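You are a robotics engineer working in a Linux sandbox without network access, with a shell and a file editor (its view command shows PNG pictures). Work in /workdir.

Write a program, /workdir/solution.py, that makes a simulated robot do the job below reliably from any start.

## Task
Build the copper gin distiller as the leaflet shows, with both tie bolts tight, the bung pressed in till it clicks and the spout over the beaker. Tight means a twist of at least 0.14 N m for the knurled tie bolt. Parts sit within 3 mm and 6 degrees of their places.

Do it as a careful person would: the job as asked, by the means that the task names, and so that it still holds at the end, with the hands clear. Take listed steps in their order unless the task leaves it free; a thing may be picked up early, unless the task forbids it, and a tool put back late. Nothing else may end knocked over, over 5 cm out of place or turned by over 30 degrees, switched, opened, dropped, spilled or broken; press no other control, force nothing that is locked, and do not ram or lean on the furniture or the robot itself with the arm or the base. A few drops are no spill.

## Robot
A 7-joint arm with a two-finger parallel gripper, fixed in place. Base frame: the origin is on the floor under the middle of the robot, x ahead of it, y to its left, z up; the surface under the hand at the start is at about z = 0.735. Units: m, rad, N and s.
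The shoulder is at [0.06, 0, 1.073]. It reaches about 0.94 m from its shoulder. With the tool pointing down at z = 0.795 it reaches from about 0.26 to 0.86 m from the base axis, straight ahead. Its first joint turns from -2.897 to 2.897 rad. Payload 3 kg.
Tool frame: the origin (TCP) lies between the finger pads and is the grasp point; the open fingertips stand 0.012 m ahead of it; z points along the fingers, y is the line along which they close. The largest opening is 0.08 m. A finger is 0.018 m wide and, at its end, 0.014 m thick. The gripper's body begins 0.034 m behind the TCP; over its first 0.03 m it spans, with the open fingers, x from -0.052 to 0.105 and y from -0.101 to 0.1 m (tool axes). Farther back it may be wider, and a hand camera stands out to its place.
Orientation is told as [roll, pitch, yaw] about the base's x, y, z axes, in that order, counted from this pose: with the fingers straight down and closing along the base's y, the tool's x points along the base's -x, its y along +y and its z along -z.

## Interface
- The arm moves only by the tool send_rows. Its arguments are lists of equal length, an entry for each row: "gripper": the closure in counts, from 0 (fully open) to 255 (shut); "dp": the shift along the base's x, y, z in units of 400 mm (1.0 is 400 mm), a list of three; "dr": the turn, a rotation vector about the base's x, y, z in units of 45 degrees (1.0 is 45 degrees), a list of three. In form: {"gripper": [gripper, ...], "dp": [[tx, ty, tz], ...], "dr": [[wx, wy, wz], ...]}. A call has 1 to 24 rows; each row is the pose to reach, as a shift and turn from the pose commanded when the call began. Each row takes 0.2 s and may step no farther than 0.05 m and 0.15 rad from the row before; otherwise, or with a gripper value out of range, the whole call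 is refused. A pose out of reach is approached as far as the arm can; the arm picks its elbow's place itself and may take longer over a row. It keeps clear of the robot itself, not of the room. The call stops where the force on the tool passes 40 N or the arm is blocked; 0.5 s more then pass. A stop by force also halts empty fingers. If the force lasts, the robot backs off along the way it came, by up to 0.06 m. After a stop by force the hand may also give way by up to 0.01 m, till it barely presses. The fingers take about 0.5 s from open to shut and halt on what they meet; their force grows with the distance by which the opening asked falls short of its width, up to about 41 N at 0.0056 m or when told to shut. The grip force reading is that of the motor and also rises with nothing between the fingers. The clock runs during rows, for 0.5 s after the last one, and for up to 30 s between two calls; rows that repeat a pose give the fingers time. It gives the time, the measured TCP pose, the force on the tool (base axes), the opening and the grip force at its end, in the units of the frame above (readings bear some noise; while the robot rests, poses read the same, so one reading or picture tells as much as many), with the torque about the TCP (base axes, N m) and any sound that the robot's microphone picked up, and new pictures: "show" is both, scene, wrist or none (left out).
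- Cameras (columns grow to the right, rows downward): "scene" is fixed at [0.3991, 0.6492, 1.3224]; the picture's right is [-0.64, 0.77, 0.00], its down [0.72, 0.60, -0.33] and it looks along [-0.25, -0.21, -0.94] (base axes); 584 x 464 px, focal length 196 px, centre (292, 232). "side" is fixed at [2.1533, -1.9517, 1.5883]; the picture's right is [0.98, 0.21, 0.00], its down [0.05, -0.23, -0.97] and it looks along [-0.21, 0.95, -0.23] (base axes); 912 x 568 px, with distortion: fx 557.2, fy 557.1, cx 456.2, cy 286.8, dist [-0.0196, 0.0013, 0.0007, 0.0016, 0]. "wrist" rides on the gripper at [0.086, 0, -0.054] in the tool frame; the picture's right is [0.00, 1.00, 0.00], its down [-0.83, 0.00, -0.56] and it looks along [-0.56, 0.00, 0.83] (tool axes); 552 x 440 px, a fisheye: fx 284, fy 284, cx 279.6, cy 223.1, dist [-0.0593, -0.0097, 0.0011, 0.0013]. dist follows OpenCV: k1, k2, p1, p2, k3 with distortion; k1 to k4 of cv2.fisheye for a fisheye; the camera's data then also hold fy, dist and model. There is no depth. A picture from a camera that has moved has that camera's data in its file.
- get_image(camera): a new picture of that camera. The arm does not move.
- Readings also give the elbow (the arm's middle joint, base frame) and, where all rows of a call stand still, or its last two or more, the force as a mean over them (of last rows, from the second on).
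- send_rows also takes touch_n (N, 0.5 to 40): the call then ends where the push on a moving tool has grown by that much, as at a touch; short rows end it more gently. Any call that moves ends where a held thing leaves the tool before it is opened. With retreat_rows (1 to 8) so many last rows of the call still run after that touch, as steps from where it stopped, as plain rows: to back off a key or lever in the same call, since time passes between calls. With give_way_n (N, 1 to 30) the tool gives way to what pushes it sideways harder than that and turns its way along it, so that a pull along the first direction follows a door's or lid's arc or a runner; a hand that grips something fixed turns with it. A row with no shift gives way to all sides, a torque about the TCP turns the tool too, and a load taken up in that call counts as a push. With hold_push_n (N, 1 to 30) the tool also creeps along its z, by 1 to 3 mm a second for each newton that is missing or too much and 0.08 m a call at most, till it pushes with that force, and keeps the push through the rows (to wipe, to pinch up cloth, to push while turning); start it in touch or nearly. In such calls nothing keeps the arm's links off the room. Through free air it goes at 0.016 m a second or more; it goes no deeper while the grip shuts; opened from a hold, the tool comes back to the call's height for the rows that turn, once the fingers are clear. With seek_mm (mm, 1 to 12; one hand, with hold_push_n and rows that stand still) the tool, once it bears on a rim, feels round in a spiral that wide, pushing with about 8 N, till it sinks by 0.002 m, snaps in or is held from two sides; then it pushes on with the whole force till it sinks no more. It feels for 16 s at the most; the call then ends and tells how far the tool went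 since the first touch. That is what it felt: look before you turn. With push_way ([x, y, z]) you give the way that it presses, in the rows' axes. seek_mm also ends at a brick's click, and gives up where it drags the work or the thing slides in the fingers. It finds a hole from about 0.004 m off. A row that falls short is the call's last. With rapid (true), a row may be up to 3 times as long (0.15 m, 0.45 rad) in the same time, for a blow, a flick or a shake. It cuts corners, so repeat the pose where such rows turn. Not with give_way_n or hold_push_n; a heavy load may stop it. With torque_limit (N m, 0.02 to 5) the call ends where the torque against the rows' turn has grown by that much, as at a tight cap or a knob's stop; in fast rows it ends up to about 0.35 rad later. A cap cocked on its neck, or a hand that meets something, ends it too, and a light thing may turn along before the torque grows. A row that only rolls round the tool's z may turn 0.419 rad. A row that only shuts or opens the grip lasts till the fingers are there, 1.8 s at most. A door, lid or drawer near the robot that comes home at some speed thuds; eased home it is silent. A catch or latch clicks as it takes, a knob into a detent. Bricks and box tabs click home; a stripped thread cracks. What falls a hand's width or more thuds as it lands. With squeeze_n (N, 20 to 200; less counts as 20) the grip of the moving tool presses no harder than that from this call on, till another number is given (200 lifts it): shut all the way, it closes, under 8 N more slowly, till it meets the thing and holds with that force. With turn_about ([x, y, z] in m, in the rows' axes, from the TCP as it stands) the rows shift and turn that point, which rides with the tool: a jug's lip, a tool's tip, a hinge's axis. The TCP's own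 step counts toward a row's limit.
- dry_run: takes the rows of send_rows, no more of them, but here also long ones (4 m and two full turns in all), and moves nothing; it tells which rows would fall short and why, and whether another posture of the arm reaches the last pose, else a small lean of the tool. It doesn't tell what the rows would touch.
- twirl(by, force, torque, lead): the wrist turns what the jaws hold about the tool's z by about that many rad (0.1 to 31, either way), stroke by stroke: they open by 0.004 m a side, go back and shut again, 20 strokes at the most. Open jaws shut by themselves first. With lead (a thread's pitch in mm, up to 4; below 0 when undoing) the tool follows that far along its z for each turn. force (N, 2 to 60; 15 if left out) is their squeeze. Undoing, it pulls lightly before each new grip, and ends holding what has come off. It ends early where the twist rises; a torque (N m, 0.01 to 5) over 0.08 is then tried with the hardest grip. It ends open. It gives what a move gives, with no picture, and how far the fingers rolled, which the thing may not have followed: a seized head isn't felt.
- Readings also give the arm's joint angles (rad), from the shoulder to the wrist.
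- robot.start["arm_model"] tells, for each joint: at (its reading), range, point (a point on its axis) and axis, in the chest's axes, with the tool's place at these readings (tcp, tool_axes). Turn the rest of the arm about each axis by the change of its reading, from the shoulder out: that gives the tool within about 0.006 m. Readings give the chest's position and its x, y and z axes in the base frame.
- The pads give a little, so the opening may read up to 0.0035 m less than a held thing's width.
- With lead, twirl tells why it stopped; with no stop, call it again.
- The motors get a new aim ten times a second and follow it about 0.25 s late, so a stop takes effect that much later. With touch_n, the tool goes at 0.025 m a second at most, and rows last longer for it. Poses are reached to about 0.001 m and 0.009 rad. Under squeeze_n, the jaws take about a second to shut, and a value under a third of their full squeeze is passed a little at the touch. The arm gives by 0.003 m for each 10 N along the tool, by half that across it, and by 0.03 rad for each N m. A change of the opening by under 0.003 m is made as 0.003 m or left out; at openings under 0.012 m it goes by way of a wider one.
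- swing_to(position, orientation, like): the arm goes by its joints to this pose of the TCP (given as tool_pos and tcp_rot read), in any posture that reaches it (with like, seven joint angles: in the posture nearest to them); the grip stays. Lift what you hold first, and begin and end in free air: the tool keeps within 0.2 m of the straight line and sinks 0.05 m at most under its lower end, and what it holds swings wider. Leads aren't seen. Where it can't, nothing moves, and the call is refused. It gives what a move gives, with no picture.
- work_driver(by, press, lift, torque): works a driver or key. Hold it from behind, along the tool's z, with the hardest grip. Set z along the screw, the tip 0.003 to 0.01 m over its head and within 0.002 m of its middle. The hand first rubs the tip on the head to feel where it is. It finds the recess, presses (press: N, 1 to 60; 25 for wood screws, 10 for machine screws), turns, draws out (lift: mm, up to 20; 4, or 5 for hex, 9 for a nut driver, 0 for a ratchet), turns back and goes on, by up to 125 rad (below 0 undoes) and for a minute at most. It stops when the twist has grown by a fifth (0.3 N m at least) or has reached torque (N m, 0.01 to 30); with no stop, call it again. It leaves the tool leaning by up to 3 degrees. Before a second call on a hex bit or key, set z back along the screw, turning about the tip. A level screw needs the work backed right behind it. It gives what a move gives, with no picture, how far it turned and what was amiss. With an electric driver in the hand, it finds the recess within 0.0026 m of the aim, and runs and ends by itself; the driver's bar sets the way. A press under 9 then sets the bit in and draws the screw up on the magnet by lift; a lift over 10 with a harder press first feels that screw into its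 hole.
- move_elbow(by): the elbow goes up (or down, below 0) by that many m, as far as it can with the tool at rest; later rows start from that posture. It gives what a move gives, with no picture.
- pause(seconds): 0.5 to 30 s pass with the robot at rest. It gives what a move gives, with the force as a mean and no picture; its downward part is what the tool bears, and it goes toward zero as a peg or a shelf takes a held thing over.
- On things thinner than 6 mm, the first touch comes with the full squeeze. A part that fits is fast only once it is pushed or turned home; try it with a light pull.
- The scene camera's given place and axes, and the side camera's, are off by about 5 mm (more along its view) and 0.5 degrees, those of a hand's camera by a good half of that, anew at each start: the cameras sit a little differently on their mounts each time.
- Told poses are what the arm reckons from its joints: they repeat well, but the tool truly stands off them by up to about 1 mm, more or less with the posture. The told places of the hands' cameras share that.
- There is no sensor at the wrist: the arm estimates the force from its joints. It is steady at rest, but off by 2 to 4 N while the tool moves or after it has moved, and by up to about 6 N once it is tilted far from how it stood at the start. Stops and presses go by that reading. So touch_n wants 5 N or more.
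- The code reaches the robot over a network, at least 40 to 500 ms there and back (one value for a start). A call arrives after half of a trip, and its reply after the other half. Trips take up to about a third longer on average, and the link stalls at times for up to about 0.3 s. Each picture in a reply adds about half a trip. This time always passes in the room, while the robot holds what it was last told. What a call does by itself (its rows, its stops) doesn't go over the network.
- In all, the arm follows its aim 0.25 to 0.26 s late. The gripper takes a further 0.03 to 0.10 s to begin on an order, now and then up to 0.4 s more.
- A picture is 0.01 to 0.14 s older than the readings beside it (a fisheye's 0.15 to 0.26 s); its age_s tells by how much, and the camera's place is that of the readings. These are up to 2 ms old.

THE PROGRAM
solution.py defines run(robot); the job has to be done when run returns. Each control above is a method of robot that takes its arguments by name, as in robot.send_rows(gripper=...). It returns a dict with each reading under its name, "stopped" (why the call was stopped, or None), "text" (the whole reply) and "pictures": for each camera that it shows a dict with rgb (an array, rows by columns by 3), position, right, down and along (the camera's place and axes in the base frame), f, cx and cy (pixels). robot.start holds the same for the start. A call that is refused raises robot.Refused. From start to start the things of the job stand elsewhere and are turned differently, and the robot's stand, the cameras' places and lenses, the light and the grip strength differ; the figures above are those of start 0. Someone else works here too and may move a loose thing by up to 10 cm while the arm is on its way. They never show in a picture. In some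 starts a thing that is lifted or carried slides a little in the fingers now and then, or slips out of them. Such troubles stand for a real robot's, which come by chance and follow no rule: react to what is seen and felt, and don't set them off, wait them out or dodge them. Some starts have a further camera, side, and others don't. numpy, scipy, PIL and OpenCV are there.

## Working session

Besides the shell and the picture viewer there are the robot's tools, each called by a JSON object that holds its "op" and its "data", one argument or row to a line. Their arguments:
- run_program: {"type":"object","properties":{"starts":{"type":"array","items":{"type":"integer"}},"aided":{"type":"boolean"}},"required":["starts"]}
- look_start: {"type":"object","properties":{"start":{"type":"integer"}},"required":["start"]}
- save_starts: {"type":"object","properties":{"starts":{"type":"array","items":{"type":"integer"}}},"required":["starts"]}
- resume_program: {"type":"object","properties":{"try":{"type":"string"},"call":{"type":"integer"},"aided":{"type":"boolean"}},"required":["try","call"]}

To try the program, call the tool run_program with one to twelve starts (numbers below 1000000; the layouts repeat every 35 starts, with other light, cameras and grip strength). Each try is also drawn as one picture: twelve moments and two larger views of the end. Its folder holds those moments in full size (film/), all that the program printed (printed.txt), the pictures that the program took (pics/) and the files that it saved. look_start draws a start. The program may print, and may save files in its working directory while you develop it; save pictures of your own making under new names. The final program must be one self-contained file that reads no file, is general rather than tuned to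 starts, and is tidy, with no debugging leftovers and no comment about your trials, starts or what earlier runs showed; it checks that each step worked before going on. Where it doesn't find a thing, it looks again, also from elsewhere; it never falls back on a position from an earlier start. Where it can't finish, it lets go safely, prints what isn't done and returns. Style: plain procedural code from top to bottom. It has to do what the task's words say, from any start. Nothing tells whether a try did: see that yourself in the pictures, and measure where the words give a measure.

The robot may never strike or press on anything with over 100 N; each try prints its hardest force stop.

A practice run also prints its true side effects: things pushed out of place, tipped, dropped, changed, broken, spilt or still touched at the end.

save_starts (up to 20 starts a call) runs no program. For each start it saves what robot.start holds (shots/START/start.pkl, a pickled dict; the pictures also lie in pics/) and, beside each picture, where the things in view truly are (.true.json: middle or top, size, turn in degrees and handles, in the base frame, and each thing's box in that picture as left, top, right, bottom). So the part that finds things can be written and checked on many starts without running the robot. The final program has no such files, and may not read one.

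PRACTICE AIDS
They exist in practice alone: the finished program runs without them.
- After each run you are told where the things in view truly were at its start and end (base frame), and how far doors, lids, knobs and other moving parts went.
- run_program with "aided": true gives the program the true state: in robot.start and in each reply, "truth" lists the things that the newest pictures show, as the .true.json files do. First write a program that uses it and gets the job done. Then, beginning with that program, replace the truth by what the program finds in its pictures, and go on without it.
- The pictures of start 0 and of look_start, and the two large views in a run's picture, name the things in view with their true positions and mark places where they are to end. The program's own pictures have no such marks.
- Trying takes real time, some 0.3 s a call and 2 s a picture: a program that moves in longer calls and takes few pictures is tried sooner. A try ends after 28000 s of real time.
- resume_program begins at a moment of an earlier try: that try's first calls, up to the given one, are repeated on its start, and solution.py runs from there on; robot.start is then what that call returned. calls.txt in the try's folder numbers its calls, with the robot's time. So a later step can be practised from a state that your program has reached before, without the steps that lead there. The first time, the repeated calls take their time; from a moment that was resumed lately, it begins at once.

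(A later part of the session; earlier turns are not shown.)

```bash
cd /workdir/dev; cat head.py m1_arm.py m2_plan.py
```

```text
from itertools import product

import cv2
import numpy as np
from scipy.spatial import cKDTree
from scipy.spatial.transform import Rotation


# ---------------------------------------------------------------- the arm

ARM = {}


def learn_arm(start):
    model = start['arm_model']
    chest = pose(start['chest position'], np.array(start['chest axes']).T)
    tool = pose(model['tcp'], Rotation.from_matrix(np.array(model['tool_axes']).T).as_matrix())
    ARM.update(at=np.array(model['at']), limits=np.array(model['range']), tool=chest @ tool,
               points=carry(chest, model['point']), axes=unit(model['axis']) @ chest[:3, :3].T)


def arm_frames(q):
    """For rows of joint angles: the tool's poses, and the points and axes of the joints."""
    spins = turn((ARM['axes'] * (q - ARM['at'])[..., None]).reshape(-1, 3)).reshape(-1, 7, 3, 3)
    T = np.tile(np.eye(4), (len(q), 1, 1))
    points, axes = np.zeros((2, len(q), 7, 3))
    for i, point in enumerate(ARM['points']):
        points[:, i], axes[:, i] = T[:, :3, :3] @ point + T[:, :3, 3], T[:, :3, :3] @ ARM['axes'][i]
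        T[:, :3, :3] = T[:, :3, :3] @ spins[:, i]
        T[:, :3, 3] = points[:, i] - T[:, :3, :3] @ point
    return T @ ARM['tool'], points, axes


def postures(goals, near=None):
    """Elbow-up joint angles for tool poses, and how awkward each is (infinite where it is out of reach)."""
    goals = np.asarray(goals)
    bearing = np.arctan2(goals[:, 1, 3], goals[:, 0, 3] - ARM['points'][0, 0])
    roll = wrap(bearing - np.arctan2(-goals[:, 0, 1], goals[:, 1, 1]) + 0.785) - 0.785
    q = np.tile([0, 0.3, 0.05, 2.0, 0, 0.9, 0], (len(goals), 1))
    q[:, 0], q[:, 6] = bearing, roll
    if near is not None:
        q[:] = near
    rest, stiff = q * (near is not None), np.array([0, 0, 0.006, 0, 0.001, 0, 0])
    low, high = ARM['limits'][:, 0] + [0.1, 0.1, 0.1, 0.4, 0.1, 0.1, 0.1], ARM['limits'][:, 1] - 0.06
    for _ in range(40):
        tools, points, axes = arm_frames(q)
        twist = Rotation.from_matrix(goals[:, :3, :3] @ tools[:, :3, :3].transpose(0, 2, 1)).as_rotvec()
        miss = np.hstack([goals[:, :3, 3] - tools[:, :3, 3], 0.3 * twist])
        J = np.concatenate([np.cross(axes, tools[:, None, :3, 3] - points), 0.3 * axes], 2)
        excess = np.clip(q, low, high) - q
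        damping = 3e-4 + stiff ** 2 + (excess != 0)
        pull = (J @ miss[..., None])[..., 0] + stiff ** 2 * (rest - q) + excess
        step = np.linalg.solve(J @ J.transpose(0, 2, 1) + damping[:, None] * np.eye(7), pull[..., None])[..., 0]
        q += step / np.maximum(1, np.abs(step).max(1, keepdims=True) / 0.35)
    cramped = np.maximum(0, 0.2 - np.minimum(q - low, high - q))
    awkward = 1.5 * q[:, 2] ** 2 + 0.3 * q[:, 4] ** 2 + 12 * (cramped ** 2).sum(1)
    return q, np.where(np.linalg.norm(miss, axis=1) < 0.001, awkward, np.inf)


def note(reply):
    rotation = Rotation.from_euler('xyz', reply['tcp_rot']).as_matrix() @ DOWNWARD
    STATE.update(tool=pose(reply['tool_pos'], rotation), gap=reply['finger_gap'], q=np.array(reply['joint angles']))
    return reply


def counts(opening):
    return int(np.clip(round(255 * (1 - opening / 0.08)), 0, 255))


def follow(robot, path, **options):
    """Take the tool through a row of poses; the last reply tells whether something stopped it."""
    for poses in np.array_split(path, (len(path) + 19) // 20):
        shifts = poses[:, :3, 3] - STATE['tool'][:3, 3]
        twists = Rotation.from_matrix(poses[:, :3, :3] @ STATE['tool'][:3, :3].T).as_rotvec()
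        reply = note(robot.send_rows(gripper=[STATE['grip']] * len(poses), dp=(shifts / 0.4).tolist(),
                                     dr=(twists / (np.pi / 4)).tolist(), **options))
        if reply['stopped'] or 'out of reach' in reply['text']:
            return {**reply, 'stopped': reply['stopped'] or 'out of reach'}
    return reply


def move(robot, goal, stride=0.04, rest=0, **options):
    """Take the tool straight to the goal, by rows of that stride, and let it rest there for some more."""
    start = STATE['tool']
    shift, twist = goal[:3, 3] - start[:3, 3], Rotation.from_matrix(goal[:3, :3] @ start[:3, :3].T).as_rotvec()
    rows = int(max(np.linalg.norm(shift) / stride, np.linalg.norm(twist) / min(0.13, 15 * stride))) + 1
    shares = np.minimum(1, np.arange(1, rows + rest + 1) / rows)[:, None]
    return follow(robot, pose(start[:3, 3] + shares * shift, turn(shares * twist) @ start[:3, :3]), **options)


def set_jaws(robot, opening, rows=1, **options):
    STATE['grip'] = counts(opening)
    return note(robot.send_rows(gripper=[STATE['grip']] * rows, dp=[[0, 0, 0]] * rows, dr=[[0, 0, 0]] * rows, **options))


def swing(robot, goal, q):
    """Go by the joints to a pose, in the posture nearest to q; False if the robot refuses."""
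    angles = Rotation.from_matrix(goal[:3, :3] @ DOWNWARD).as_euler('xyz')
    try:
        return not note(robot.swing_to(position=goal[:3, 3].tolist(), orientation=angles.tolist(), like=q.tolist()))['stopped']
    except robot.Refused:
        return False


def snap(robot):
    return make_view(robot.get_image(camera='wrist')['pictures']['wrist'], STATE['gap'])


def leaning(yaw, lean):
    """The tool's axes when it is turned by yaw and leans about its closing line, the fingers away from the camera."""
    return turn_z(yaw) @ turn(np.multiply.outer(lean, [0.0, -1.0, 0.0])) @ DOWNWARD


# ---------------------------------------------------------------- keeping clear

HAND = np.array([[(-0.025, -0.104, -0.17), (0.025, 0.104, -0.034)], [(-0.033, -0.07, -0.17), (0.033, 0.07, -0.05)],
                 [(-0.052, -0.025, -0.1), (0.106, 0.025, -0.036)], [(-0.047, -0.047, -0.29), (0.047, 0.047, -0.09)]])
FINGER = np.array([[(-0.01, 0, -0.012), (0.01, 0.0145, 0.012)], [(-0.0105, 0, -0.024), (0.0105, 0.022, -0.008)],
                   [(-0.0105, 0, -0.036), (0.0105, 0.028, -0.02)]])
MARGIN = 0.025


def thin(points, cell):
    points = points[np.argsort(-points[:, 2])]
    return points[np.unique(np.floor(points / cell).astype(int) @ [1, 2000, 4000000], return_index=True)[1]]


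def cloud(things):
    return np.vstack([carry(thing['T'], SHAPES[thing['kind']]['hull']) for thing in things])


def others(*left_out):
    return [thing for thing in THINGS if not any(thing is other for other in left_out)]


def box_distance(boxes, tools, points):
    """For each tool pose, the distance from boxes in its axes (and their mirror images) to the nearest point."""
    out = np.ones(len(tools))
    for some in np.array_split(np.arange(len(tools)), len(tools) * len(points) // 200000 + 1):
        local = (tools[some, :3, :3].transpose(0, 2, 1) @ (points.T - tools[some, :3, 3:])).astype(np.float32)
        local[:, 1] = np.abs(local[:, 1])
        for low, high in boxes[..., None].astype(np.float32):
            beyond = np.maximum(np.maximum(low - local, local - high), 0)
            out[some] = np.minimum(out[some], np.sqrt((beyond * beyond).sum(1).min(1, initial=1)))
    return out


def corners(boxes):
    points = np.vstack([lattice(*box.T) for box in boxes])
    return np.vstack([points, points * [1, -1, 1]])


def hand_room(tools, opening, points):
    """For tool poses: how far the fingers stay from the points and from the ground, and the hand from both."""
    fingers, centre = FINGER + [0, opening / 2, 0], tools[:, :3, 3].mean(0)
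    far = np.linalg.norm(points - centre, axis=1) - np.linalg.norm(tools[:, :3, 3] - centre, axis=1).max()
    return (box_distance(fingers, tools, thin(points[far < 0.09], 0.003)), height_over_ground(tools, corners(fingers)),
            np.minimum(box_distance(HAND, tools, thin(points[far < 0.31], 0.007)), height_over_ground(tools, corners(HAND))))


def arm_room(q, tree):
    """For rows of joint angles: how far the forearm, which bulges to one side, stays from things and from the ground."""
    _, joints, axes = arm_frames(q)
    forearm = np.linspace(joints[:, 3], joints[:, 5], 7, axis=1)
    balls = np.concatenate([forearm, forearm[:, 3:] + 0.06 * axes[:, 5:6]], 1)
    return np.minimum(tree.query(balls)[0], balls[..., 2] - STATE['mat'][2, 3]).min(1) - 0.07


def room_at(q, held=None, cruising=True):
    """For rows of joint angles, the least room that arm, hand and a held thing have. Cruising, they also keep
    over the height of tall parts whose place isn't known."""
    points, tools = thin(cloud(others(held)), 0.007), arm_frames(q)[0]
    tree = cKDTree(points)
    fingers, tips, hand = hand_room(tools, STATE['gap'], points)
    floor = 0.175 * bool(cruising and {'bolt', 'condenser'} & set(missing()))
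    room = [arm_room(q, tree), fingers, tips - floor, hand]
    if held:
        load = thin(carry(held['hold'], SHAPES[held['kind']]['hull']), 0.008)
        places = (tools[:, :3, :3] @ load.T + tools[:, :3, 3:]).transpose(0, 2, 1)
        room += [height_over_ground(tools, load) - floor, tree.query(places, distance_upper_bound=0.05)[0].min(1)]
    return np.min(room, 0)


def perches(T, held, leeway=0):
    """Ways up from T into free air, one for each height, that swerve in or out as far as the arm and things nearby
    need: each as its poses and the joint angles at its top. So many of the first steps may be beyond the usual postures."""
    cells = np.array([(level, side) for level in range(14) for side in range(-8, 9) if abs(side) <= level])
    goals = shifted(T, cells @ [0.03 * UP, 0.018 * unit((T[:3, 3] - ARM['points'][0]) * [1, 1, 0])])
    q, cost = postures(goals)
    reached = np.isfinite(cost)
    cost[~reached & (cells[:, 0] <= leeway)] = 30
    room = room_at(q, held, False)
    cost = 0.3 * cost + 5 * ramp(room, 0.015, 0) ** 2 + np.where((room > 0.005) | (cells[:, 1] == 0), 0, np.inf)
    ways, best = {0: (0, [0])}, [[0]]
    for level in range(1, 14):
        ways = {side: min((total + cost[k] + 0.12 * abs(side - below), way + [k])
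                          for below, (total, way) in ways.items() if abs(side - below) <= 1)
                for k, (height, side) in enumerate(cells) if height == level}
        best += [way for total, way in [min(ways.values())] if np.isfinite(total) and reached[way[-1]]]
    tops = [way[-1] for way in best]
    return [(goals[way], q[way[-1]]) for way, room in zip(best, room_at(q[tops], held)) if room > MARGIN]


def cruise(robot, path, q, held):
    """Follow poses through free air. Where the arm's own choice of posture ends at a joint's limit, or strays far from
    the planned angles q, it goes on to those by its joints. False if it did not get there."""
    stopped = follow(robot, path)['stopped']
    if stopped == 'out of reach' or not stopped and np.abs(STATE['q'] - q).max() > 0.4:
        if room_at(np.linspace(STATE['q'], q, 12), held, False).min() > 0.015 and swing(robot, path[-1], q):
            return True
    return not stopped


def travel(robot, goal, held=None):
    """Bring the tool to the goal, as low over the things in between as is safe. False if it did not get there."""
    ups = perches(STATE['tool'], held) or perches(STATE['tool'], held, 4)
    routes = [(up, down, q1) for (up, _), (down, q1) in product(ups, perches(goal, held))]
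    tops = np.array([(up[-1, 2, 3], down[-1, 2, 3]) for up, down, _ in routes]).reshape(-1, 2)
    for k in np.argsort(tops.max(1) + 0.4 * tops.sum(1)):
        up, down, q1 = routes[k]
        q = np.linspace(postures(up[-1:], STATE['q'])[0][0], q1, 400)
        tools = arm_frames(q)[0]
        strides = np.maximum(np.linalg.norm(np.diff(tools[:, :3, 3], axis=0), axis=1) / 0.038,
                             np.linalg.norm(np.diff(tools[:, :3, :3], axis=0), axis=(1, 2)) / 0.17)
        rows = np.r_[np.flatnonzero(np.diff(np.cumsum(strides).astype(int))), -1]
        if all(room_at(some, held).min() > MARGIN for some in (q[rows[::-3]], np.linspace(q[0], q1, 2 * len(rows) + 1))):
            break
    else:
        return False
    legs = [(up[1:], q[0])] + [(tools[some], q[some[-1]]) for some in np.array_split(rows, (len(rows) + 13) // 14)]
    legs.append((np.vstack([down[::-1], [goal, goal]]), postures(goal[None], q1)[0][0]))
    return all(cruise(robot, path, planned, held) for path, planned in legs if len(path))


# ---------------------------------------------------------------- choosing a grip

# Where a part can be gripped: its width there, the height of the fingertips on it, and how far off its axis (mm).
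GRIPS = dict(beaker=[(42, 34), (42, 43), (42, 12)], thermometer=[(30, 23), (30, 26)], bung=[(22.8, 13.5), (22.8, 9)],
             plate=[(10.5, 15), (58, 0)], cap=[(22, 2.5), (22, 5), (22, -2)], glass=[(55, 10), (55, 18), (55, 2)],
             chamber=[(58, 20), (58, 28), (58, 8)], basket=[(44, 20), (44, 6)], head=[(20.6, 32.5), (58, 0)], bolt=[(22, 157.5), (22, 152)],
             condenser=[(20.6, 161), (38, 132), (38, 85)], pipe=[(11.8, 42), (11.8, 15.5, -62.5), (11.8, 15.5, 62.5)])
UNSTEADY = ('thermometer', 'bolt', 'condenser', 'pipe')
SPARE, STANDOFF, LEANS, CROSSWISE = 0.011, 0.07, np.radians(np.arange(-75, 56, 5)), np.radians(-75)


def backed(tools, distance):
    return shifted(tools, -distance * tools[..., :3, 2])


def grip_on(tips, lean, yaw):
    """The tool in a part's axes: astride its axis, leaning, with the fingertips' lowest corner at the given height."""
    R = leaning(yaw, lean)
    lowest = (lattice([-0.01, 0.01], [0], [-0.009, 0.012]) @ R[2]).min()
    pad = R @ [-0.004 * np.clip(2 * R[2, 0], -1, 1), 0, 0.006]
    return pose([-pad[0], -pad[1], tips - lowest], R)


def strain(tools, clear_of, openings, points):
    """What speaks against tool poses: little room there or on the way in, an awkward arm, and a like grip that has failed."""
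    cost = np.where(height_over_ground(tools, corners(HAND)) > 0.004, 0, np.inf)
    clear_of = np.broadcast_to(clear_of, (len(tools), 3))
    for opening in np.unique(openings):
        for share in (0, 0.3, 0.65):
            live = np.flatnonzero(np.isfinite(cost) & (openings == opening))
            if len(live):
                fingers, tips, hand = hand_room(shifted(tools[live], share * clear_of[live]), opening, points)
                tight = 4 * ramp(fingers, 0.009, 0) ** 2 + 4 * ramp(hand, 0.022, 0) ** 2 + 2 * ramp(tips, 0.002, 0) ** 2
                cost[live] = np.maximum(cost[live], np.where((fingers > 0.0005) & (tips > 0.0005) & (hand > 0.004), tight, np.inf))
    for share in (0, 1):
        live = np.flatnonzero(np.isfinite(cost))
        if len(live):
            q, awkward = postures(shifted(tools[live], share * clear_of[live]))
            cost[live] += 0.5 * awkward + np.where(arm_room(q, cKDTree(thin(points, 0.01))) > 0.01, 0, np.inf)
    for T in STATE['failed']:
        cost += 6 * ramp(np.linalg.norm((tools - T) * [1, 1, 1, 25], axis=(1, 2)), 1, 0.3)
    return cost


def clear_of_itself(kind, grips, widths, spare):
    """Which grips, with the fingers open by so much more on each side, leave the part itself untouched."""
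    own = thin(SHAPES[kind]['hull'], 0.003)
    clear = box_distance(HAND, grips, own) > 0.006
    for width in np.unique(widths):
        clear[widths == width] &= box_distance(FINGER + [0, width / 2 + spare, 0], grips[widths == width], own) > 0
    return clear


def ways_to_take(thing, points, sides):
    """Grips on a thing, a row for each place and lean with a column for each side: the tool's poses in the thing's axes,
    the widths, and what speaks against each. The camera should see the condenser's spout and a fallen bolt's tip;
    a fallen condenser would swing in the fingers, and has to be stood up first."""
    kind, T = thing['kind'], thing['T']
    level = np.arctan2(T[2, 1], T[2, 0]) if kind in ROUND else 0
    yaws, grips, widths, cost = level + np.arange(sides) * 2 * np.pi / sides, [], [], []
    for rank, (width, tips, *aside) in enumerate(GRIPS[kind]):
        for lean, shallow in lattice(np.radians(np.arange(-170, 181, 10 if sides < 30 else 5)), [0, 0.004][:1 + int(T[2, 2] < 0.8)]):
            row = shifted(backed(pose(rotation=turn_z(yaws)) @ grip_on(tips / 1000, lean, 0), shallow), [sum(aside) / 1000, 0, 0])
            dislike = 1.5 * np.arccos(np.clip(-(T @ row)[:, 2, 2], -1, 1)) ** 2 + 0.12 * rank + 150 * shallow
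            dislike += 0.3 * lean ** 2 + 2 * (abs(width - GRIPS[kind][0][0]) > 1 or len(aside))
            dislike += 1.5 * ramp(row[:, 1, 0], 0.4, 0.9) * (kind == 'condenser')
            dislike += min(7, 900 * (lean - CROSSWISE) ** 2) * (kind == 'bolt' and T[2, 2] < 0.8)
            if kind == 'pipe':
                dislike[np.arange(sides) % (sides // 2) != sides // 4 * len(aside)] = np.inf
            grips, widths, cost = grips + [row], widths + [[width / 1000] * sides], cost + [dislike]
    grips, widths, cost = np.array(grips), np.array(widths), np.array(cost)
    cost[((T @ grips)[..., 2, 2] > -0.3) | (kind == 'condenser' and T[2, 2] < 0.8)] = np.inf
    cost += 40 * np.linalg.norm((middle(kind, T) - (T @ grips)[..., :3, 3])[..., :2], axis=-1) * (T[2, 2] < 0.8)
    live = np.isfinite(cost)
    cost[live] += np.where(clear_of_itself(kind, grips[live], widths[live], 0.0022), 0, np.inf)
    live = np.isfinite(cost)
    picks = T @ grips[live]
    cost[live] += strain(picks, -STANDOFF * picks[:, :3, 2], widths[live] + SPARE, points)
    return grips, widths, cost


def choose_grip(thing, seat):
    """The best grip with which a thing can be taken and seated, as (cost, tool in the thing's axes, width)."""
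    kind, points = thing['kind'], cloud(others(thing))
    for sides in (24, 72):
        grips, widths, taking = ways_to_take(thing, points, sides)
        live, giving = np.isfinite(taking).any(1), np.full(taking.shape, np.inf)
        places = (seat @ grips[live]).reshape(-1, 4, 4)
        giving[live] = strain(places, 0.05 * UP, widths[live].ravel() + 0.008, points).reshape(-1, sides)
        turns = range(0, sides, 1 if kind in ROUND else sides if kind == 'condenser' else sides // 2)
        cost = taking + np.min([np.roll(giving, k, 1) for k in turns], 0)
        if cost.min() < 7:
            break
    best = np.unravel_index(cost.argmin(), cost.shape)
    return cost[best], grips[best], widths[best]


def nips(thing):
    """Lines through a thing, as it lies, that are about level and meet its skin squarely at both ends: rows of their
    middles, headings, slopes and lengths."""
    skin, T = SHAPES[thing['kind']]['skin'], thing['T']
    skin = skin[np.abs(skin[:, 3:6] @ T[2, :3]) < 0.56]
    places, normals = carry(T, skin[:, :3]), skin[:, 3:6] @ T[:3, :3].T
    i, j = np.nonzero(normals @ normals.T < -0.95)
    spans, ways = places[i] - places[j], unit(normals[i] - normals[j])
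    ways = unit(ways * np.where(np.abs(ways[:, 2:]) < 0.35, [1, 1, 0], 1))
    widths = (spans * ways).sum(1)
    found = np.c_[(places[i] + places[j]) / 2, np.arctan2(ways[:, 1], ways[:, 0]), np.arcsin(ways[:, 2]), np.round(widths * 500) / 500]
    found = found[(widths > 0.004) & (widths < 0.062) & (np.linalg.norm(spans - ways * widths[:, None], axis=1) < 0.0035)]
    return found[np.unique(np.round(found / [0.006, 0.006, 0.006, 0.25, 0.5, 0.01]), axis=0, return_index=True)[1]]


def releases(kind, holds):
    """For a part's poses in the tool (rows) and the hand's leans (columns): how far it would drop when let go as low as the
    hand can get, and what speaks against that. It should end upright, or else on its side, but not upside down again."""
    ups, hull = leaning(0, LEANS)[:, 2], spread(SHAPES[kind]['hull'][::-1], 100)
    part = (ups @ holds[:, :3, :3] @ hull.T).min(-1) + holds[:, :3, 3] @ ups.T
    fall = np.maximum(0, part - np.minimum((ups @ corners(HAND).T).min(1) - 0.008, (ups @ corners(FINGER).T).min(1) - 0.003))
    tilt = angle_between(holds[:, None, :3, 2], ups)
    ill = np.where((tilt > 0.15) & (kind in UNSTEADY) | (kind == 'bolt'), 2.5 + np.abs(tilt - 1.4), tilt)
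    return fall, 100 * fall + 3 * ill + 15 * np.maximum(0, tilt - (1.2 if kind in ('plate', 'head') else 1.65)) + LEANS ** 2


def choose_pinch(thing, *ignored):
    """The best grip with which a thing can at least be moved, and turned toward upright: as from choose_grip."""
    kind, T, lines = thing['kind'], thing['T'], nips(thing)
    if not len(lines):
        return np.inf, None, 0
    ways = lattice(np.radians([-55, -45, -35, -20, 0, 15, 25, 35]), [0, -0.006, 0.006], [0.002, 0.006, 0.01])
    lines = spread(lines, 250) if len(lines) > 250 else lines
    (*places, yaws, slopes, widths), (leans, asides, depths) = np.repeat(lines, len(ways), 0).T, np.tile(ways, (len(lines), 1)).T
    R = turn_z(yaws - np.pi / 2) @ turn(np.outer(slopes, [1, 0, 0])) @ leaning(0, leans)
    tools = pose(np.transpose(places), R) @ pose(np.c_[asides, 0 * asides, -depths])
    grips = inverse(T) @ tools
    cost = 40 * np.linalg.norm((middle(kind, T) - tools[:, :3, 3])[:, :2], axis=1) + leans ** 2 + 8 * slopes ** 2
    cost += np.where(clear_of_itself(kind, grips, widths, 0.0045), 3e4 * asides ** 2 + 2e4 * depths ** 2, np.inf)
    live = np.isfinite(cost)
    cost[live] += releases(kind, inverse(grips[live]))[1].min(1)
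    cost[live] += strain(tools[live], -STANDOFF * tools[live, :3, 2], widths[live] + SPARE, cloud(others(thing, *ignored)))
    return cost.min(), grips[cost.argmin()], widths[cost.argmin()]


def choose_release(thing):
    """The tool's pose for putting the held part on a free place of the mat, turned as well as the hand can, and so that it
    won't roll off; None if there is none."""
    kind, points = thing['kind'], cloud(others(thing))
    spots = carry(STATE['mat'], lattice(np.arange(-0.3, 0.41, 0.035), np.arange(-0.16, -0.05, 0.035), [0]))
    tree = cKDTree(points[:, :2])
    room = np.minimum(tree.query(spots[:, :2])[0], size_of(kind) + 0.09)
    far = np.abs(np.linalg.norm(spots[:, :2], axis=1) - 0.56)
    spots = spots[np.argsort(0.03 * np.linalg.norm(spots - STATE['tool'][:3, 3], axis=1) + 0.15 * far - room)[:16:2]]
    (falls,), (ills,) = releases(kind, thing['hold'][None])
    which, yaws, leans = lattice(range(len(spots)), range(0, 360, 30), range(len(LEANS))).T
    rotations = leaning(heading(STATE['mat']) + np.radians(yaws), LEANS[leans]) @ thing['hold'][:3, :3]
    parts = resting(kind, spots[which] + (0.001 + falls[leans, None]) * UP, rotations)
    tools, hull = parts @ inverse(thing['hold']), spread(SHAPES[kind]['hull'], 60)
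    room = tree.query((parts[:, :2, :3] @ hull.T + parts[:, :2, 3:]).transpose(0, 2, 1))[0].min(1)
    cost = ills[leans] + np.cos(np.radians(yaws)) ** 2 + 0.1 * which + 12 * ramp(room, 0.04, 0) ** 2
    cost += strain(tools, -0.05 * tools[:, :3, 2], thing['width'] + 0.008, points)
    return tools[cost.argmin()] if np.isfinite(cost.min()) else None
```

```bash
cd /workdir/dev; cat m3_look.py m4_job.py
```

```text
# ---------------------------------------------------------------- looking round

# The parts: how many there are, the least score of a match, and the score that leaves no doubt.
KIT = dict(condenser=(1, 0.3, 0.4), pipe=(1, 0.3, 0.42), bolt=(2, 0.28, 0.3), head=(1, 0.28, 0.42), chamber=(1, 0.36, 0.46),
           plate=(3, 0.3, 0.42), glass=(3, 0.22, 0.42), bung=(1, 0.3, 0.4), cap=(3, 0.22, 0.4), thermometer=(1, 0.33, 0.45),
           basket=(1, 0.38, 0.48), beaker=(1, 0.35, 0.42))


def add(kind, T, **notes):
    THINGS.append(dict(kind=kind, T=T, **notes))
    return THINGS[-1]


def built():
    return [thing for thing in THINGS if thing['kind'] == 'base' or thing.get('placed')]


def look_from(robot, goals, dislike=0):
    """A picture from the handiest of some tool poses, as a list of one view or none."""
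    q, cost = postures(goals)
    cost = cost + dislike + 0.1 * np.abs(q - STATE['q']).max(1)
    roomy = (k for k in np.argsort(cost) if np.isfinite(cost[k]) and room_at(q[k:k + 1])[0] > 0.027)
    for _, k in zip(range(3), roomy):
        if travel(robot, goals[k]):
            return [snap(robot)]
    return []


def look_at(robot, point, distance, yaw, lean):
    """A picture with the point near its middle, taken about so far off and with the tool about so turned."""
    ways = lattice([0, 0.03, 0.06, 0.1, 0.15], np.arange(-3, 3.1, 0.5), [0, -0.2, 0.2, -0.4, 0.4])
    R = np.array([leaning(yaw + a, lean + b) for _, a, b in ways])
    eyes = point - (distance + ways[:, :1]) * (R @ MOUNT[:3, :3] @ unit([0, -0.15, 1]))
    return look_from(robot, pose(eyes - R @ MOUNT[:3, 3], R), ways ** 2 @ [150, 2, 6])


def bearing_of(point):
    return np.arctan2(point[1], point[0] - ARM['points'][0, 0])


def sweep(robot, flip=0):
    """Pictures along the whole mat, by turns from its front and from its back."""
    views, ways = [], lattice([0, 0.04, 0.08], np.arange(-0.6, 0.61, 0.2), np.arange(-0.8, 0.1, 0.1))
    R = np.array([leaning(heading(STATE['mat']) + np.pi / 2 + a, lean) for _, a, lean in ways])
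    for k in range(8):
        y, lean = ((-0.19, -0.2), (-0.03, -0.45))[(k + flip) % 2]
        eyes = carry(STATE['mat'], [0.48 - 0.12 * k, y, 0.33]) + ways[:, :1] * UP
        views += look_from(robot, pose(eyes - R @ MOUNT[:3, 3], R), (ways - [0, 0, lean]) ** 2 @ [150, 1, 6])
    return views


def survey(robot):
    """Find the base, calibrate the hand camera on it, and find the scenery and the parts. Gives the base, or None."""
    move(robot, pose([*STATE['tool'][:2, 3], 1.13], STATE['tool'][:3, :3]))
    views = []
    for radius in (0.42, 0.52):
        for a in np.array([0.95, 0, -0.95]) * np.copysign(1, STATE['q'][0]):
            goal = pose(ARM['points'][0] * [1, 1, 0] + [radius * np.cos(a), radius * np.sin(a), 1.13], leaning(a, -0.15))
            swing(robot, goal, postures(goal[None])[0][0])
            views.append(snap(robot))
        score, STATE['mat'] = find_base(views, TABLE + MAT_HEIGHT)
        if score > 0.15:
            break
    else:
        return None
    base, leaflet = add('base', STATE['mat']), add('leaflet', find_scenery('leaflet', views, np.arange(-0.5, 0.51, 0.08))[1])
    counter = add('counter', base['T'] @ pose(COUNTER))
    centre, close = carry(base['T'], [0.03, 0, 0.08]), []
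    for yaw, lean in ((3.0, -0.25), (1.5, 0), (0, -0.5), (0, 0.15), (-1.5, -0.3)):
        close += look_at(robot, centre, 0.22, bearing_of(centre) + yaw, lean)
    STATE['mat'] = base['T'] = calibrate(base['T'], close)
    for yaw in (-0.6, 0.6):
        close += look_at(robot, carry(base['T'], [0.43, 0.05, 0.1]), 0.25, heading(base['T']) + np.pi / 2 + yaw, -0.1)
    close += sweep(robot)
    STATE['mat'] = base['T'] = fit('base', STATE['mat'], views + close, (0.01, 0.01, 0.01, 0, 0, 0.05), (3, 3) + (2,) * 8, lens=True)
    balance_white(views + close)
    leaflet['T'] = fit('leaflet', leaflet['T'], views + close, (0.01, 0.01, 0, 0, 0, 0.1), (8, 6, 4, 3, 2))
    counter['T'] = add('holders', STATE['mat'])['T'] @ pose(COUNTER)
    for kind in ('bin', 'box'):
        score, T = find_scenery(kind, views + close, [0])
        if score > 0.26:
            add(kind, T)
    take_stock(close)
    for cap in [thing for thing in THINGS if thing['kind'] == 'cap']:
        if close_in('cap', upended('cap', cap['T']), cap['views'])[0] > close_in('cap', cap['T'], cap['views'])[0]:
            THINGS[:] = others(cap)
            look_for(robot, 'cap', [cap['T']])
    for kind in missing():
        look_for(robot, kind, [])
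    return base


def missing():
    return [kind for kind in KIT for _ in range(KIT[kind][0] - sum(thing['kind'] == kind for thing in THINGS))]


def stand_up(kind, T, views):
    """A part in a holder has its foot there; one on level ground is exactly upright, unless the views clearly show it tilted."""
    centre, pivot = middle(kind, T), holder_of(kind, T)
    if pivot is not None:
        R = turn_between(T[:3, 2], carry(T, 2 * SHAPES[kind]['middle'] * UP) - pivot) @ T[:3, :3]
        T = pose(pivot - (pivot[2] - STATE['mat'][2, 3]) * R[:, 2], R)
        return fit(kind, T, views, freedom_of(kind, T, 0.002, 0.05), (3, 2, 2), screens_for(None))
    R = turn_between(T[:3, 2], UP) @ T[:3, :3]
    upright = pose(centre - R @ SHAPES[kind]['middle'], R)
    foot = ground(carry(upright, SHAPES[kind]['hull'][SHAPES[kind]['hull'][:, 2] < 0.002]))
    if kind in HOLDERS or T[2, 2] < 0.95 or np.ptp(foot) > 0 or abs(upright[2, 3] - foot[0]) > 0.003:
        return T
    poses = shifted(upright, lattice(*[np.arange(-0.004, 0.0041, 0.001)] * 2, [foot[0] - upright[2, 3]]))
    upright = poses[rate(kind, poses, views, 0.0007, 120).argmax()]
    upright = fit(kind, upright, views, (0.003, 0.003, 0.0007, 0, 0, 0.05 * (kind not in ROUND)), (3, 2, 2))
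    return upright if judge(kind, upright, views, 0) > 0.85 * judge(kind, T, views, 0) else T


def screens_for(thing):
    return [(other['kind'], other['T']) for other in others(thing) if other['kind'] in ('base', 'holders') or other.get('placed')]


def overlap(kind, T):
    """The share of a part that would have to be within the ground or other things at this pose."""
    points, size = carry(T, SHAPES[kind]['hull']), len(SHAPES[kind]['hull'])
    shared = np.mean(points[:, 2] < ground(points) - 0.003)
    for other in THINGS:
        between = inverse(other['T']) @ T
        shared += inside(SHAPES[other['kind']], carry(between, SHAPES[kind]['hull'])).mean()
        shared += inside(SHAPES[kind], carry(inverse(between), SHAPES[other['kind']]['hull'])).sum() / size
        shared += other['kind'] == kind and np.linalg.norm(middle(kind, T) - middle(kind, other['T'])) < 0.018
    return min(shared, 1)


def merit(kind, score, T):
    """A match's score, less for overlap, and for the plain bottom of a cup, which any view of its top would match too."""
    return score * (1 - overlap(kind, T)) ** 2 * (0.8 if T[2, 2] < -0.9 and kind in ('beaker', 'chamber', 'basket') else 1)


def upended(kind, T):
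    return T @ pose(2 * SHAPES[kind]['middle'] * UP, turn([0, np.pi, 0]))


def take_stock(views):
    """Add to the known things the missing parts that the views show."""
    def accept(score, T):
        if kind in missing() and merit(kind, score, T) > KIT[kind][1]:
            near = nearest(views, middle(kind, T))
            add(kind, stand_up(kind, T, near), views=near, score=score)
    for kind in dict.fromkeys(missing()):
        for view in views:
            cover(view, [thing for thing in THINGS if thing['kind'] != 'holders'])
        for T in in_holders(kind):
            accept(*close_in(kind, T, views, screens_for(None)))
        if kind in missing():
            spins = np.radians(np.arange(0, 360, 45) if kind in ('head', 'condenser') else [0])
            spots = table_spots(kind)
            rough = search(kind, views, spots[spots[:, 2] < STATE['mat'][2, 3] + 0.02], turn_z(spins), KIT[kind][0] + 3)
            for score, T in sorted([close_in(kind, T, views) for T in rough], key=lambda entry: -merit(kind, *entry)):
                accept(score, T)
    for view in views:
        cover(view, [])


def confirm(thing, view):
    """Whether a loose part is still where it was; if so, the view sharpens its pose."""
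    kind = thing['kind']
    thing['score'], T = refit(kind, thing['T'], [view], freedom_of(kind, thing['T'], 0.0015, 0.07), screens_for(thing))
    if thing['score'] < 0.3 or np.linalg.norm(middle(kind, T) - middle(kind, thing['T'])) > 0.006:
        return False
    thing['views'] = [view] + [old for old in thing['views'] if judge(kind, T, [old], 0) > 0.08][:3]
    T = fit(kind, T, thing['views'], freedom_of(kind, T), (3, 2, 2, 2), screens_for(thing))
    thing['T'] = stand_up(kind, T, thing['views'])
    return True


def matches(kind, views, spots, guesses, count, sectors):
    """Scores and poses for a missing part, best first: near the guessed poses, and so many on the spots for each way
    to lie and each sector of headings."""
    for view in views:
        cover(view, [thing for thing in others(*built()) if thing['kind'] != 'holders'])
        explain(view, screens_for(None))
    rough = list(guesses)
    for lie in [(0, 0), *LIES[kind]]:
        for rotations in filter(len, np.array_split(headings(kind, *lie), sectors)):
            rough += [T for T in search(kind, views, spots, rotations, 10) if overlap(kind, T) < 0.33][:count]
    for view in views:
        cover(view, [])
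    found = [close_in(kind, T, views, screens_for(None)) for T in rough]
    return sorted([(merit(kind, score, T), T) for score, T in found], key=lambda entry: -entry[0])


def look_round(robot, kind, T):
    """Close pictures, from three sides, of where a part seems to be."""
    centre, views = middle(kind, T), []
    add(kind, T)
    for yaw in (0, 1.7, -1.7):
        views += look_at(robot, centre, 0.14 + 0.7 * size_of(kind), bearing_of(centre) + yaw, -0.1)
    THINGS.pop()
    return views


def inspect(robot, kind, T):
    """Look closely where a missing part seems to be. Gives the best match there, as a thing."""
    views, guesses = look_round(robot, kind, T), [T] if kind == 'glass' else [T, upended(kind, T)]
    found = matches(kind, views, spots_round(kind, middle(kind, T), 0.008 + 0.5 * size_of(kind)), guesses, 2, 4)
    report('inspect', kind, *[x for score, T in found[:4] for x in (score, dict(T=T))])
    score, T = found[0]
    return dict(kind=kind, T=stand_up(kind, T, views), views=views if score > KIT[kind][1] else [], score=score)


def pick_out(robot, kind, views, spots, guesses, seen):
    """Inspect the likeliest places of a missing part, at the guessed poses or on the spots, that are not yet among
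    the things seen; add to those, till one is beyond doubt. Tells whether one is."""
    found = [(score, T) for score, T in matches(kind, views, spots, guesses, 6, 1) if score > 0.45 * KIT[kind][1]]
    report('found', kind, *[x for score, T in found[:4] for x in (score, dict(T=T))])
    limit = len(seen) + 4
    for _, T in found:
        if len(seen) < limit and all(np.linalg.norm(middle(kind, T) - thing['sought']) > 0.025 for thing in seen):
            seen.append(dict(inspect(robot, kind, T), sought=middle(kind, T)))
            if seen[-1]['score'] > KIT[kind][2]:
                return True
    return False


def look_for(robot, kind, guesses):
    """Find a missing part, round the first of the guessed poses, then all over the table from one side and the other,
    and add it to the known things. None if it isn't seen."""
    views, seen = [], []
    if guesses:
        centre = np.r_[middle(kind, guesses[0])[:2], STATE['mat'][2, 3]]
        for yaw, lean in ((0, -0.4), (1.7, -0.1), (-1.7, -0.1)):
            views += look_at(robot, centre, 0.33, bearing_of(centre) + yaw, lean)
    if not (guesses and pick_out(robot, kind, views, spots_round(kind, centre, 0.2), guesses + in_holders(kind), seen)):
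        for flip in (1, 0):
            if pick_out(robot, kind, views * flip + sweep(robot, flip), table_spots(kind), in_holders(kind), seen):
                break
    best = max(seen, key=lambda thing: thing['score'], default=None)
    return add(**best) if best and best['score'] > KIT[kind][1] else None

# ---------------------------------------------------------------- taking and placing

SQUEEZE = 30
# The leaflet's steps: the part, what takes it, its seat on that, how deep it goes in, and how far it stays proud (mm).
TIER = [('cap', 'plate', (0, 0, 13), 10.7), ('glass', 'plate', (0, 0, 9), 4)]
STEPS = [('beaker', 'base', (*RING, 14), 4), ('thermometer', 'base', (*WELL, 78), 24), ('bung', 'base', (*PORT, 79.8), 12, 7),
         ('plate', 'base', (0, 0, 84.2), 4), *TIER, ('plate', 'glass', (0, 0, 24.1), 4), *TIER, ('plate', 'glass', (0, 0, 24.1), 4), *TIER,
         ('chamber', 'glass', (0, 0, 24.1), 4), ('basket', 'chamber', (0, 0, 8), 32, 14), ('head', 'chamber', (0, 0, 36), 4),
         *[('bolt', 'base head', (*nut, 77), 152, 8.5) for nut in NUTS],
         ('condenser', 'base', (*POST, 89.2), 21), ('pipe', 'head condenser', (0, 0, 31), 13)]


def centred(kind, hold):
    """A part's pose in the tool's axes once the pads have closed on it."""
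    x, _, z = inverse(hold)[:3, 3]
    point, line = np.array([0, 0, z]), hold[:3, 2]
    if kind == 'pipe':
        point, line = (point + [np.copysign(0.0625, x), 0, 0], line) if abs(x) > 0.03 else ([0, 0, 0.0515], hold[:3, 0])
    R = turn_between(line, line * [1, 0, 1]) @ hold[:3, :3]
    return pose(carry(hold, point) * [1, 0, 1] - R @ point, R)


def holds(thing):
    return abs(STATE['gap'] - thing['width'] + 0.0005) < 0.0035


def take(robot, thing, grip, direct):
    """Pick a part up, to seat it directly or only to move it; False if it is no longer there or the fingers missed it."""
    opening = thing['width'] + SPARE
    set_jaws(robot, opening)
    if not travel(robot, backed(thing['T'] @ grip, STANDOFF)):
        STATE['failed'].append(thing['T'] @ grip)
        return False
    if not confirm(thing, snap(robot)):
        return False
    move(robot, backed(thing['T'] @ grip, 0.03), 0.02)
    if not move(robot, thing['T'] @ grip, 0.005, 1, touch_n=8)['stopped']:
        if confirm(thing, snap(robot)) and np.linalg.norm((thing['T'] @ grip - STATE['tool'])[:3, 3]) > 0.0008:
            move(robot, thing['T'] @ grip, 0.002, 1, touch_n=8)
        thing.update(hold=inverse(STATE['tool']) @ thing['T'], doubt=thing['T'][2, 2] < 0.8)
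        set_jaws(robot, 0, 2, squeeze_n=SQUEEZE)
        if direct:
            thing['hold'] = centred(thing['kind'], thing['hold'])
        else:
            thing['width'] = max(STATE['gap'], 0.006)
        lift = 0.025 * UP
        if thing['T'][2, 2] > 0.97:
            lift = thing['T'][:3, 2] * (thing.get('sunk', 0.05 if thing['kind'] == 'bolt' else 0.015) + 0.01)
        if holds(thing) and not move(robot, shifted(STATE['tool'], lift), 0.008)['stopped']:
            return True
        set_jaws(robot, opening)
    STATE['failed'].append(thing['T'] @ grip)
    move(robot, backed(STATE['tool'], STANDOFF), 0.02)
    return False


def gauge_hold(thing, view, doubt):
    """Measure how the part sits in the fingers, where it may have slid down or swung. In doubt, the view counts for more.
    False if the view doesn't show it about there."""
    kind, tool = thing['kind'], STATE['tool']
    T, axes = tool @ thing['hold'], tool[:3, :3]
    lever = middle(kind, T) - tool[:3, 3]
    moves = np.block([[axes, np.cross(axes.T, lever).T], [np.zeros((3, 3)), axes]])
    slide = np.r_[axes @ (axes[2] * [1, 0, 1]), 0, 0, 0] * 0.002
    spin = np.r_[np.cross(T[:3, 2], lever), T[:3, 2]] * 0.03 * (kind in ('head', 'condenser', 'pipe'))
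    shift = 0.0006 if doubt else 0.00015
    swing = (0.002 if doubt or kind in ('pipe', 'condenser') else 0.0002) / max(0.03, np.linalg.norm(lever))
    roll = (0.1 if doubt else 0.03) if kind == 'pipe' else 0.005
    loose = np.c_[moves * [shift, 0.0004, shift, roll, swing, 0.005], slide, spin]
    if kind == 'bolt':
        kind, loose = 'knob', np.c_[np.r_[axes * shift, np.zeros((3, 3))], slide]
    thing['score'], T = refit(kind, T, [view], loose, [(other['kind'], other['T']) for other in built()], 1.04 if doubt else 1.2)
    if thing['score'] < (0.18 if doubt else 0.28):
        return False
    if kind == 'condenser':
        T = align_spout(T, [view])
    thing.update(T=T, hold=inverse(tool) @ T, doubt=False)
    return True


def gauge_still(view, supports, held=None):
    """Measure, from the arm's present posture, where the still is and where the parts are that take the next one."""
    def screens(thing):
        return [(other['kind'], other['T']) for other in built() + [held] if other and other is not thing]
    base = built()[0]
    change = fit('base', base['T'], [view], (0.001, 0.001, 0.0007, 0, 0, 0.001), (3, 2, 2), screens(base)) @ inverse(base['T'])
    for thing in built():
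        thing['T'] = change @ thing['T']
    for thing in supports:
        if thing is not base:
            freedom = (0.0006, 0.0006, 0.0002, 0, 0, 0.01 * (thing['kind'] not in ROUND))
            thing['T'] = fit(thing['kind'], thing['T'], [view], freedom, (3, 2, 2), screens(thing))


def seat_of(step):
    """Where a step's part belongs, going by the latest poses of what takes it."""
    base, supports = built()[0]['T'], [thing['T'] for thing in step['on']]
    place, R = supports[0][:3, 3] + base[:3, :3] @ step['at'], base[:3, :3]
    if step['kind'] in ('plate', 'glass', 'chamber', 'head'):
        inward = (base[:3, 3] - place) * [1, 1, 0]
        place += inward * min(0.8, 0.0009 / (np.linalg.norm(inward) + 1e-9))
    if step['kind'] == 'bolt' and len(supports) > 1:
        ears = carry(supports[1], [(x / 1000, y / 1000, 0.01) for x, y in NUTS])
        R = turn_between(UP, ears[np.linalg.norm(ears - place, axis=1).argmin()] - place) @ R
    if step['kind'] == 'pipe':
        span = (supports[1] - supports[0])[:3, 3] * [1, 1, 0]
        place, R = place + span / 2, turn_z(np.arctan2(span[1], span[0]))
    return pose(place, R @ turn_z(step['spin']))


def rest_of(step):
    """Where a step's part is to be let go."""
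    return shifted(seat_of(step), step['proud'] * UP)


def over_seat(thing, step):
    return np.linalg.norm((thing['T'] - seat_of(step))[:2, 3]) < 0.02


def tool_at(thing, step, height, aside=(0, 0)):
    """The tool's pose when the held part is so high over its seat and so far aside. A bolt pivots in the head's ear."""
    lean = turn_between(UP, [-aside[0], -aside[1], 0.15 - height]) if step['depth'] - height > 0.1 else np.eye(3)
    return seat_of(step) @ pose([*aside, height], lean) @ inverse(thing['hold'])


def choose_spin(thing, step):
    """Turn the seat about its axis, as far as the part allows, to suit the hand and the arm. False if no way fits."""
    kind = thing['kind']
    spins = np.arange(0, 2 * np.pi, np.pi / 36 if kind in ROUND else 2 * np.pi if kind == 'condenser' else np.pi)
    tools = seat_of({**step, 'spin': 0}) @ pose(step['proud'] * UP, turn_z(spins)) @ inverse(thing['hold'])
    cost = strain(tools, (step['depth'] + 0.025) * UP, thing['width'] + 0.008, cloud(others(thing)))
    cost += 0.05 * np.abs(postures(tools)[0] - STATE['q']).max(1)
    if step['depth'] > 0.1:
        cost -= 2 * tools[:, :3, 0] @ unit(built()[0]['T'][:3, :3] @ step['at'] * [1, 1, 0])
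    step['spin'] = spins[cost.argmin()]
    return np.isfinite(cost.min())


def aim(robot, thing, step, height, aside=(0, 0), doubt=False):
    """Measure the held part and its seat anew, and bring it so high over the seat. False if that fails."""
    if not holds(thing):
        return False
    view = snap(robot)
    if not (gauge_hold(thing, view, doubt or thing['doubt']) or gauge_hold(thing, view, True)):
        return False
    gauge_still(view, step['on'], thing)
    return move(robot, tool_at(thing, step, height, aside), 0.005, 1, touch_n=8)['stopped'] != 'out of reach' and holds(thing)


def enter(robot, thing, step, mouth, enough, floor, bears=True):
    """Lower the held part from just over a hole's mouth toward the floor (heights over its seat), trying again in
    widening rings round it till the part gets low enough and, if it should, bears on something there."""
    rings = [turn_z(np.radians([0, 180, 60, 240, 120, 300]) + 0.5 * k)[:, :2, 0] * 0.0015 * (k + 1) for k in range(2)]
    in_vain = 0
    for tries, aside in enumerate(np.vstack([np.zeros((2, 2)), *rings])):
        if in_vain == 2 or not aim(robot, thing, step, mouth + 0.002, aside, doubt=tries % 6 == 1):
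            return False
        touched = move(robot, tool_at(thing, step, floor, aside), 0.0015, touch_n=6)['stopped']
        in_vain += not touched
        short = (STATE['tool'] @ thing['hold'] - seat_of(step))[2, 3]
        report(thing['kind'], 'short', short, bool(touched))
        if short < enough and (touched or not bears) or not holds(thing):
            return holds(thing)
        move(robot, shifted(STATE['tool'], (mouth + 0.004 - short) * UP), 0.004, 1)
    return False


def put(robot, thing, step):
    """Carry the held part to its seat and lower it in. False if it would not go in, or if it slipped out on the way."""
    kind, depth, proud = thing['kind'], step['depth'], step['proud']
    if not (choose_spin(thing, step) and travel(robot, tool_at(thing, step, depth + 0.025), thing)
            and aim(robot, thing, step, depth + 0.005)):
        return False
    if depth > 0.1:
        home = (enter(robot, thing, step, depth, depth - 0.009, depth - 0.012, False) and aim(robot, thing, step, 0.07)
                and aim(robot, thing, step, 0.018) and enter(robot, thing, step, 0.0125, 0.011, 0.0025))
    elif kind in ('basket', 'bolt'):
        home = enter(robot, thing, step, depth, proud + 0.005, proud - 0.0015, False)
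    else:
        home = enter(robot, thing, step, depth, proud + min(0.6 * (depth - proud), 0.005), proud - 0.006)
    if not home and holds(thing):
        move(robot, tool_at(thing, step, depth + 0.025), 0.008, touch_n=10)
    return home


def let_go(robot, thing, upward=False):
    thing['T'] = STATE['tool'] @ thing['hold']
    set_jaws(robot, thing['width'] + 0.008)
    move(robot, shifted(STATE['tool'], 0.04 * UP) if upward else backed(STATE['tool'], 0.05), 0.01, 1)


def set_down(robot, thing):
    """Put the held part on a free place; if it comes near upright there, then exactly so."""
    hull = SHAPES[thing['kind']]['hull']
    for _ in range(4):
        goal = choose_release(thing)
        if goal is None or STATE['gap'] < 0.002:
            break
        if travel(robot, shifted(goal, 0.04 * UP), thing):
            height = height_over_ground((goal @ thing['hold'])[None], hull)[0]
            if gauge_hold(thing, snap(robot), True) and thing['T'][2, 2] > 0.96:
                goal = pose(goal[:3, 3], turn_between(thing['T'][:3, 2], UP) @ STATE['tool'][:3, :3])
                goal[2, 3] += height - height_over_ground((goal @ thing['hold'])[None], hull)[0]
                move(robot, shifted(goal, 0.02 * UP), 0.005, touch_n=8)
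            move(robot, shifted(goal, -0.002 * UP), 0.003, 2, touch_n=6)
            break
        STATE['failed'].append(goal)
    report('set down', thing['kind'], goal is not None, dict(T=STATE['tool'] @ thing['hold']))
    let_go(robot, thing)


def offset(kind, T, seat):
    """How far the farthest point of a part is from where its seat would have it."""
    hull = SHAPES[kind]['hull']
    if kind in ROUND:
        seat = seat @ pose(rotation=turn_z(heading(inverse(seat) @ T)))
    seats = [seat, seat @ pose(rotation=turn_z(np.pi))][:1 + (kind in ('head', 'pipe'))]
    return min(np.linalg.norm(carry(T, hull) - carry(place, hull), axis=1).max() for place in seats)


def seated(robot, thing, step, views):
    """Whether the views show a part, which has left the fingers, in its seat; if so it counts to the still."""
    kind, screens = thing['kind'], screens_for(thing)
    seat = shifted(seat_of(step), step['proud'] * (kind != 'basket') * UP)
    freedom = (0.001, 0.001, 0.002 if kind == 'bung' else 0.0002, 0, 0, 0.03 * (kind not in ROUND))
    start = pose([*thing['T'][:2, 3], seat[2, 3]], seat[:3, :3]) if offset(kind, thing['T'], seat) < 0.02 else seat
    sitting = refit(kind, start, views, np.diag(freedom), screens, 1.1)[1]
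    if kind == 'condenser':
        sitting = align_spout(sitting, views)
    score = judge(kind, sitting, views, 0, screens)
    best, free = refit(kind, sitting, views, freedom_of(kind, sitting, 0.002, 0.04), screens)
    report(kind, 'placed', score, dict(T=sitting), 'free', best, dict(T=free), offset(kind, sitting, seat), offset(kind, free, seat))
    least = 0.43 if kind in ('plate', 'glass') else 0.3
    if not (best > least and offset(kind, free, seat) < 0.0028 or score > max(least, 0.8 * best) and offset(kind, sitting, seat) < 0.0035):
        return False
    thing.update(T=sitting, placed=True)
    if kind == 'bolt' and not 0.005 < (reach_knob(robot, thing) or 0) < 0.0098:
        thing['placed'] = False
    return thing['placed']


def press_bung(robot, bung, step):
    """Press the bung home with the shut fingertips, harder each time, till it clicks."""
    tools = seat_of(step) @ pose([0, 0, 0.0257 + 0.012], [leaning(yaw, 0) for yaw in np.arange(0, 6.2, 0.26)])
    cost = strain(tools, 0.04 * UP, 0, cloud(others(bung))) + 0.3 * np.abs(postures(tools)[0] - STATE['q']).max(1)
    home = tools[cost.argmin()]
    set_jaws(robot, 0)
    if not travel(robot, shifted(home, 0.04 * UP)):
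        return False
    for force in (20, 28, 36):
        move(robot, shifted(home, 0.014 * UP), 0.01)
        reply = move(robot, shifted(home, -0.018 * UP), 0.0016, touch_n=force)
        report('bung', (STATE['tool'] - home)[2, 3], reply.get('heard'))
        if reply.get('heard'):
            break
    move(robot, shifted(home, 0.04 * UP), 0.01)
    bung['T'] = seat_of(step)
    return bool(reply.get('heard'))


def fit_part(robot, thing, step, grip, direct):
    """One try at a part. True if it sits in its seat; else its pose is the last one known, and the fingers are empty."""
    if not take(robot, thing, grip, direct):
        return False
    step['misses'] = 0
    if direct and put(robot, thing, step):
        let_go(robot, thing, STATE['tool'][2, 2] < -0.7)
        return step['on'][0]['kind'] != 'sheath' and seated(robot, thing, step, [snap(robot)])
    set_jaws(robot, 0, 2)
    if STATE['gap'] > 0.002:
        set_down(robot, thing)
    else:
        report('LOST', thing['kind'], dict(T=STATE['tool'] @ thing['hold']))
        let_go(robot, thing)
    return False


def make_room(robot, thing, step):
    """Move off a loose part that keeps the hand from a thing, and find it again. False if there is none to move."""
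    tree, choices = cKDTree(cloud([thing])), []
    for other in others(thing, *built()):
        distance = tree.query(cloud([other]))[0].min()
        if other['kind'] in KIT and distance < 0.12:
            cost, grip, other['width'] = choose_pinch(other)
            if np.isfinite(cost):
                choices.append((min(choose_pinch(thing, other)[0], 50) + 100 * distance, other, grip))
    if choices:
        _, other, grip = min(choices, key=lambda choice: choice[0])
        report('make room', other['kind'])
        fit_part(robot, other, step, grip, False)
        THINGS[:] = others(other)
        look_for(robot, other['kind'], [other['T']])
    return bool(choices)


def next_seat(thing, on, at, depth, proud=0):
    """The figures of the seat into which a part is to go. A stray bolt first goes back into a free holder,
    from where it can be taken end on and straight."""
    supports = [[other for other in built() if other['kind'] == name][-1] for name in on.split()]
    if thing and thing['kind'] == 'bolt' and holder_of('bolt', thing['T']) is None:
        tree = cKDTree(cloud(others(thing)))
        holder = max(in_holders('bolt'), key=lambda T: tree.query(carry(T, 0.12 * UP))[0])
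        supports, at, depth, proud = [dict(kind='sheath', T=holder)], (0, 0, 0), 50, 20
    return dict(on=supports, at=np.array(at) / 1000, depth=depth / 1000, proud=proud / 1000, spin=0)


def do_step(robot, kind, *figures):
    """Fit one part, finding and taking it anew where it was moved, fell or does not sit right. False if that keeps failing."""
    thing, step = None, dict(next_seat(None, *figures), kind=kind, misses=0)
    for _ in range(12):
        seat = rest_of(step)
        loose = [thing] if thing else [other for other in THINGS if other['kind'] == kind and not other.get('placed')]
        guesses = [seat]
        if loose:
            ways = [(choose_grip(other, rest_of({**step, **next_seat(other, *figures)})), other) for other in loose]
            (cost, grip, width), thing = min(ways, key=lambda way: way[0][0])
            direct = np.isfinite(cost) and step['misses'] % 3 < 2
            if not direct:
                cost, grip, width = choose_pinch(thing)
            if not np.isfinite(cost) and make_room(robot, thing, step):
                continue
            thing['width'] = width
            step.update(next_seat(thing, *figures), misses=step['misses'] + 1)
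            if np.isfinite(cost) and fit_part(robot, thing, step, grip, direct):
                break
            step.update(next_seat(None, *figures))
            THINGS[:], guesses = others(thing), [thing['T'], seat]
            if over_seat(thing, step) and seated(robot, thing, step, look_round(robot, kind, seat)):
                break
        thing = look_for(robot, kind, guesses)
        if not (thing or loose) or step['misses'] > 4:
            return False
        if thing and over_seat(thing, step):
            thing['sunk'] = step['depth']
            if seated(robot, thing, step, thing['views']):
                break
    else:
        return False
    THINGS[:] = others(thing) + [thing]
    return kind != 'bung' or press_bung(robot, thing, step)
```

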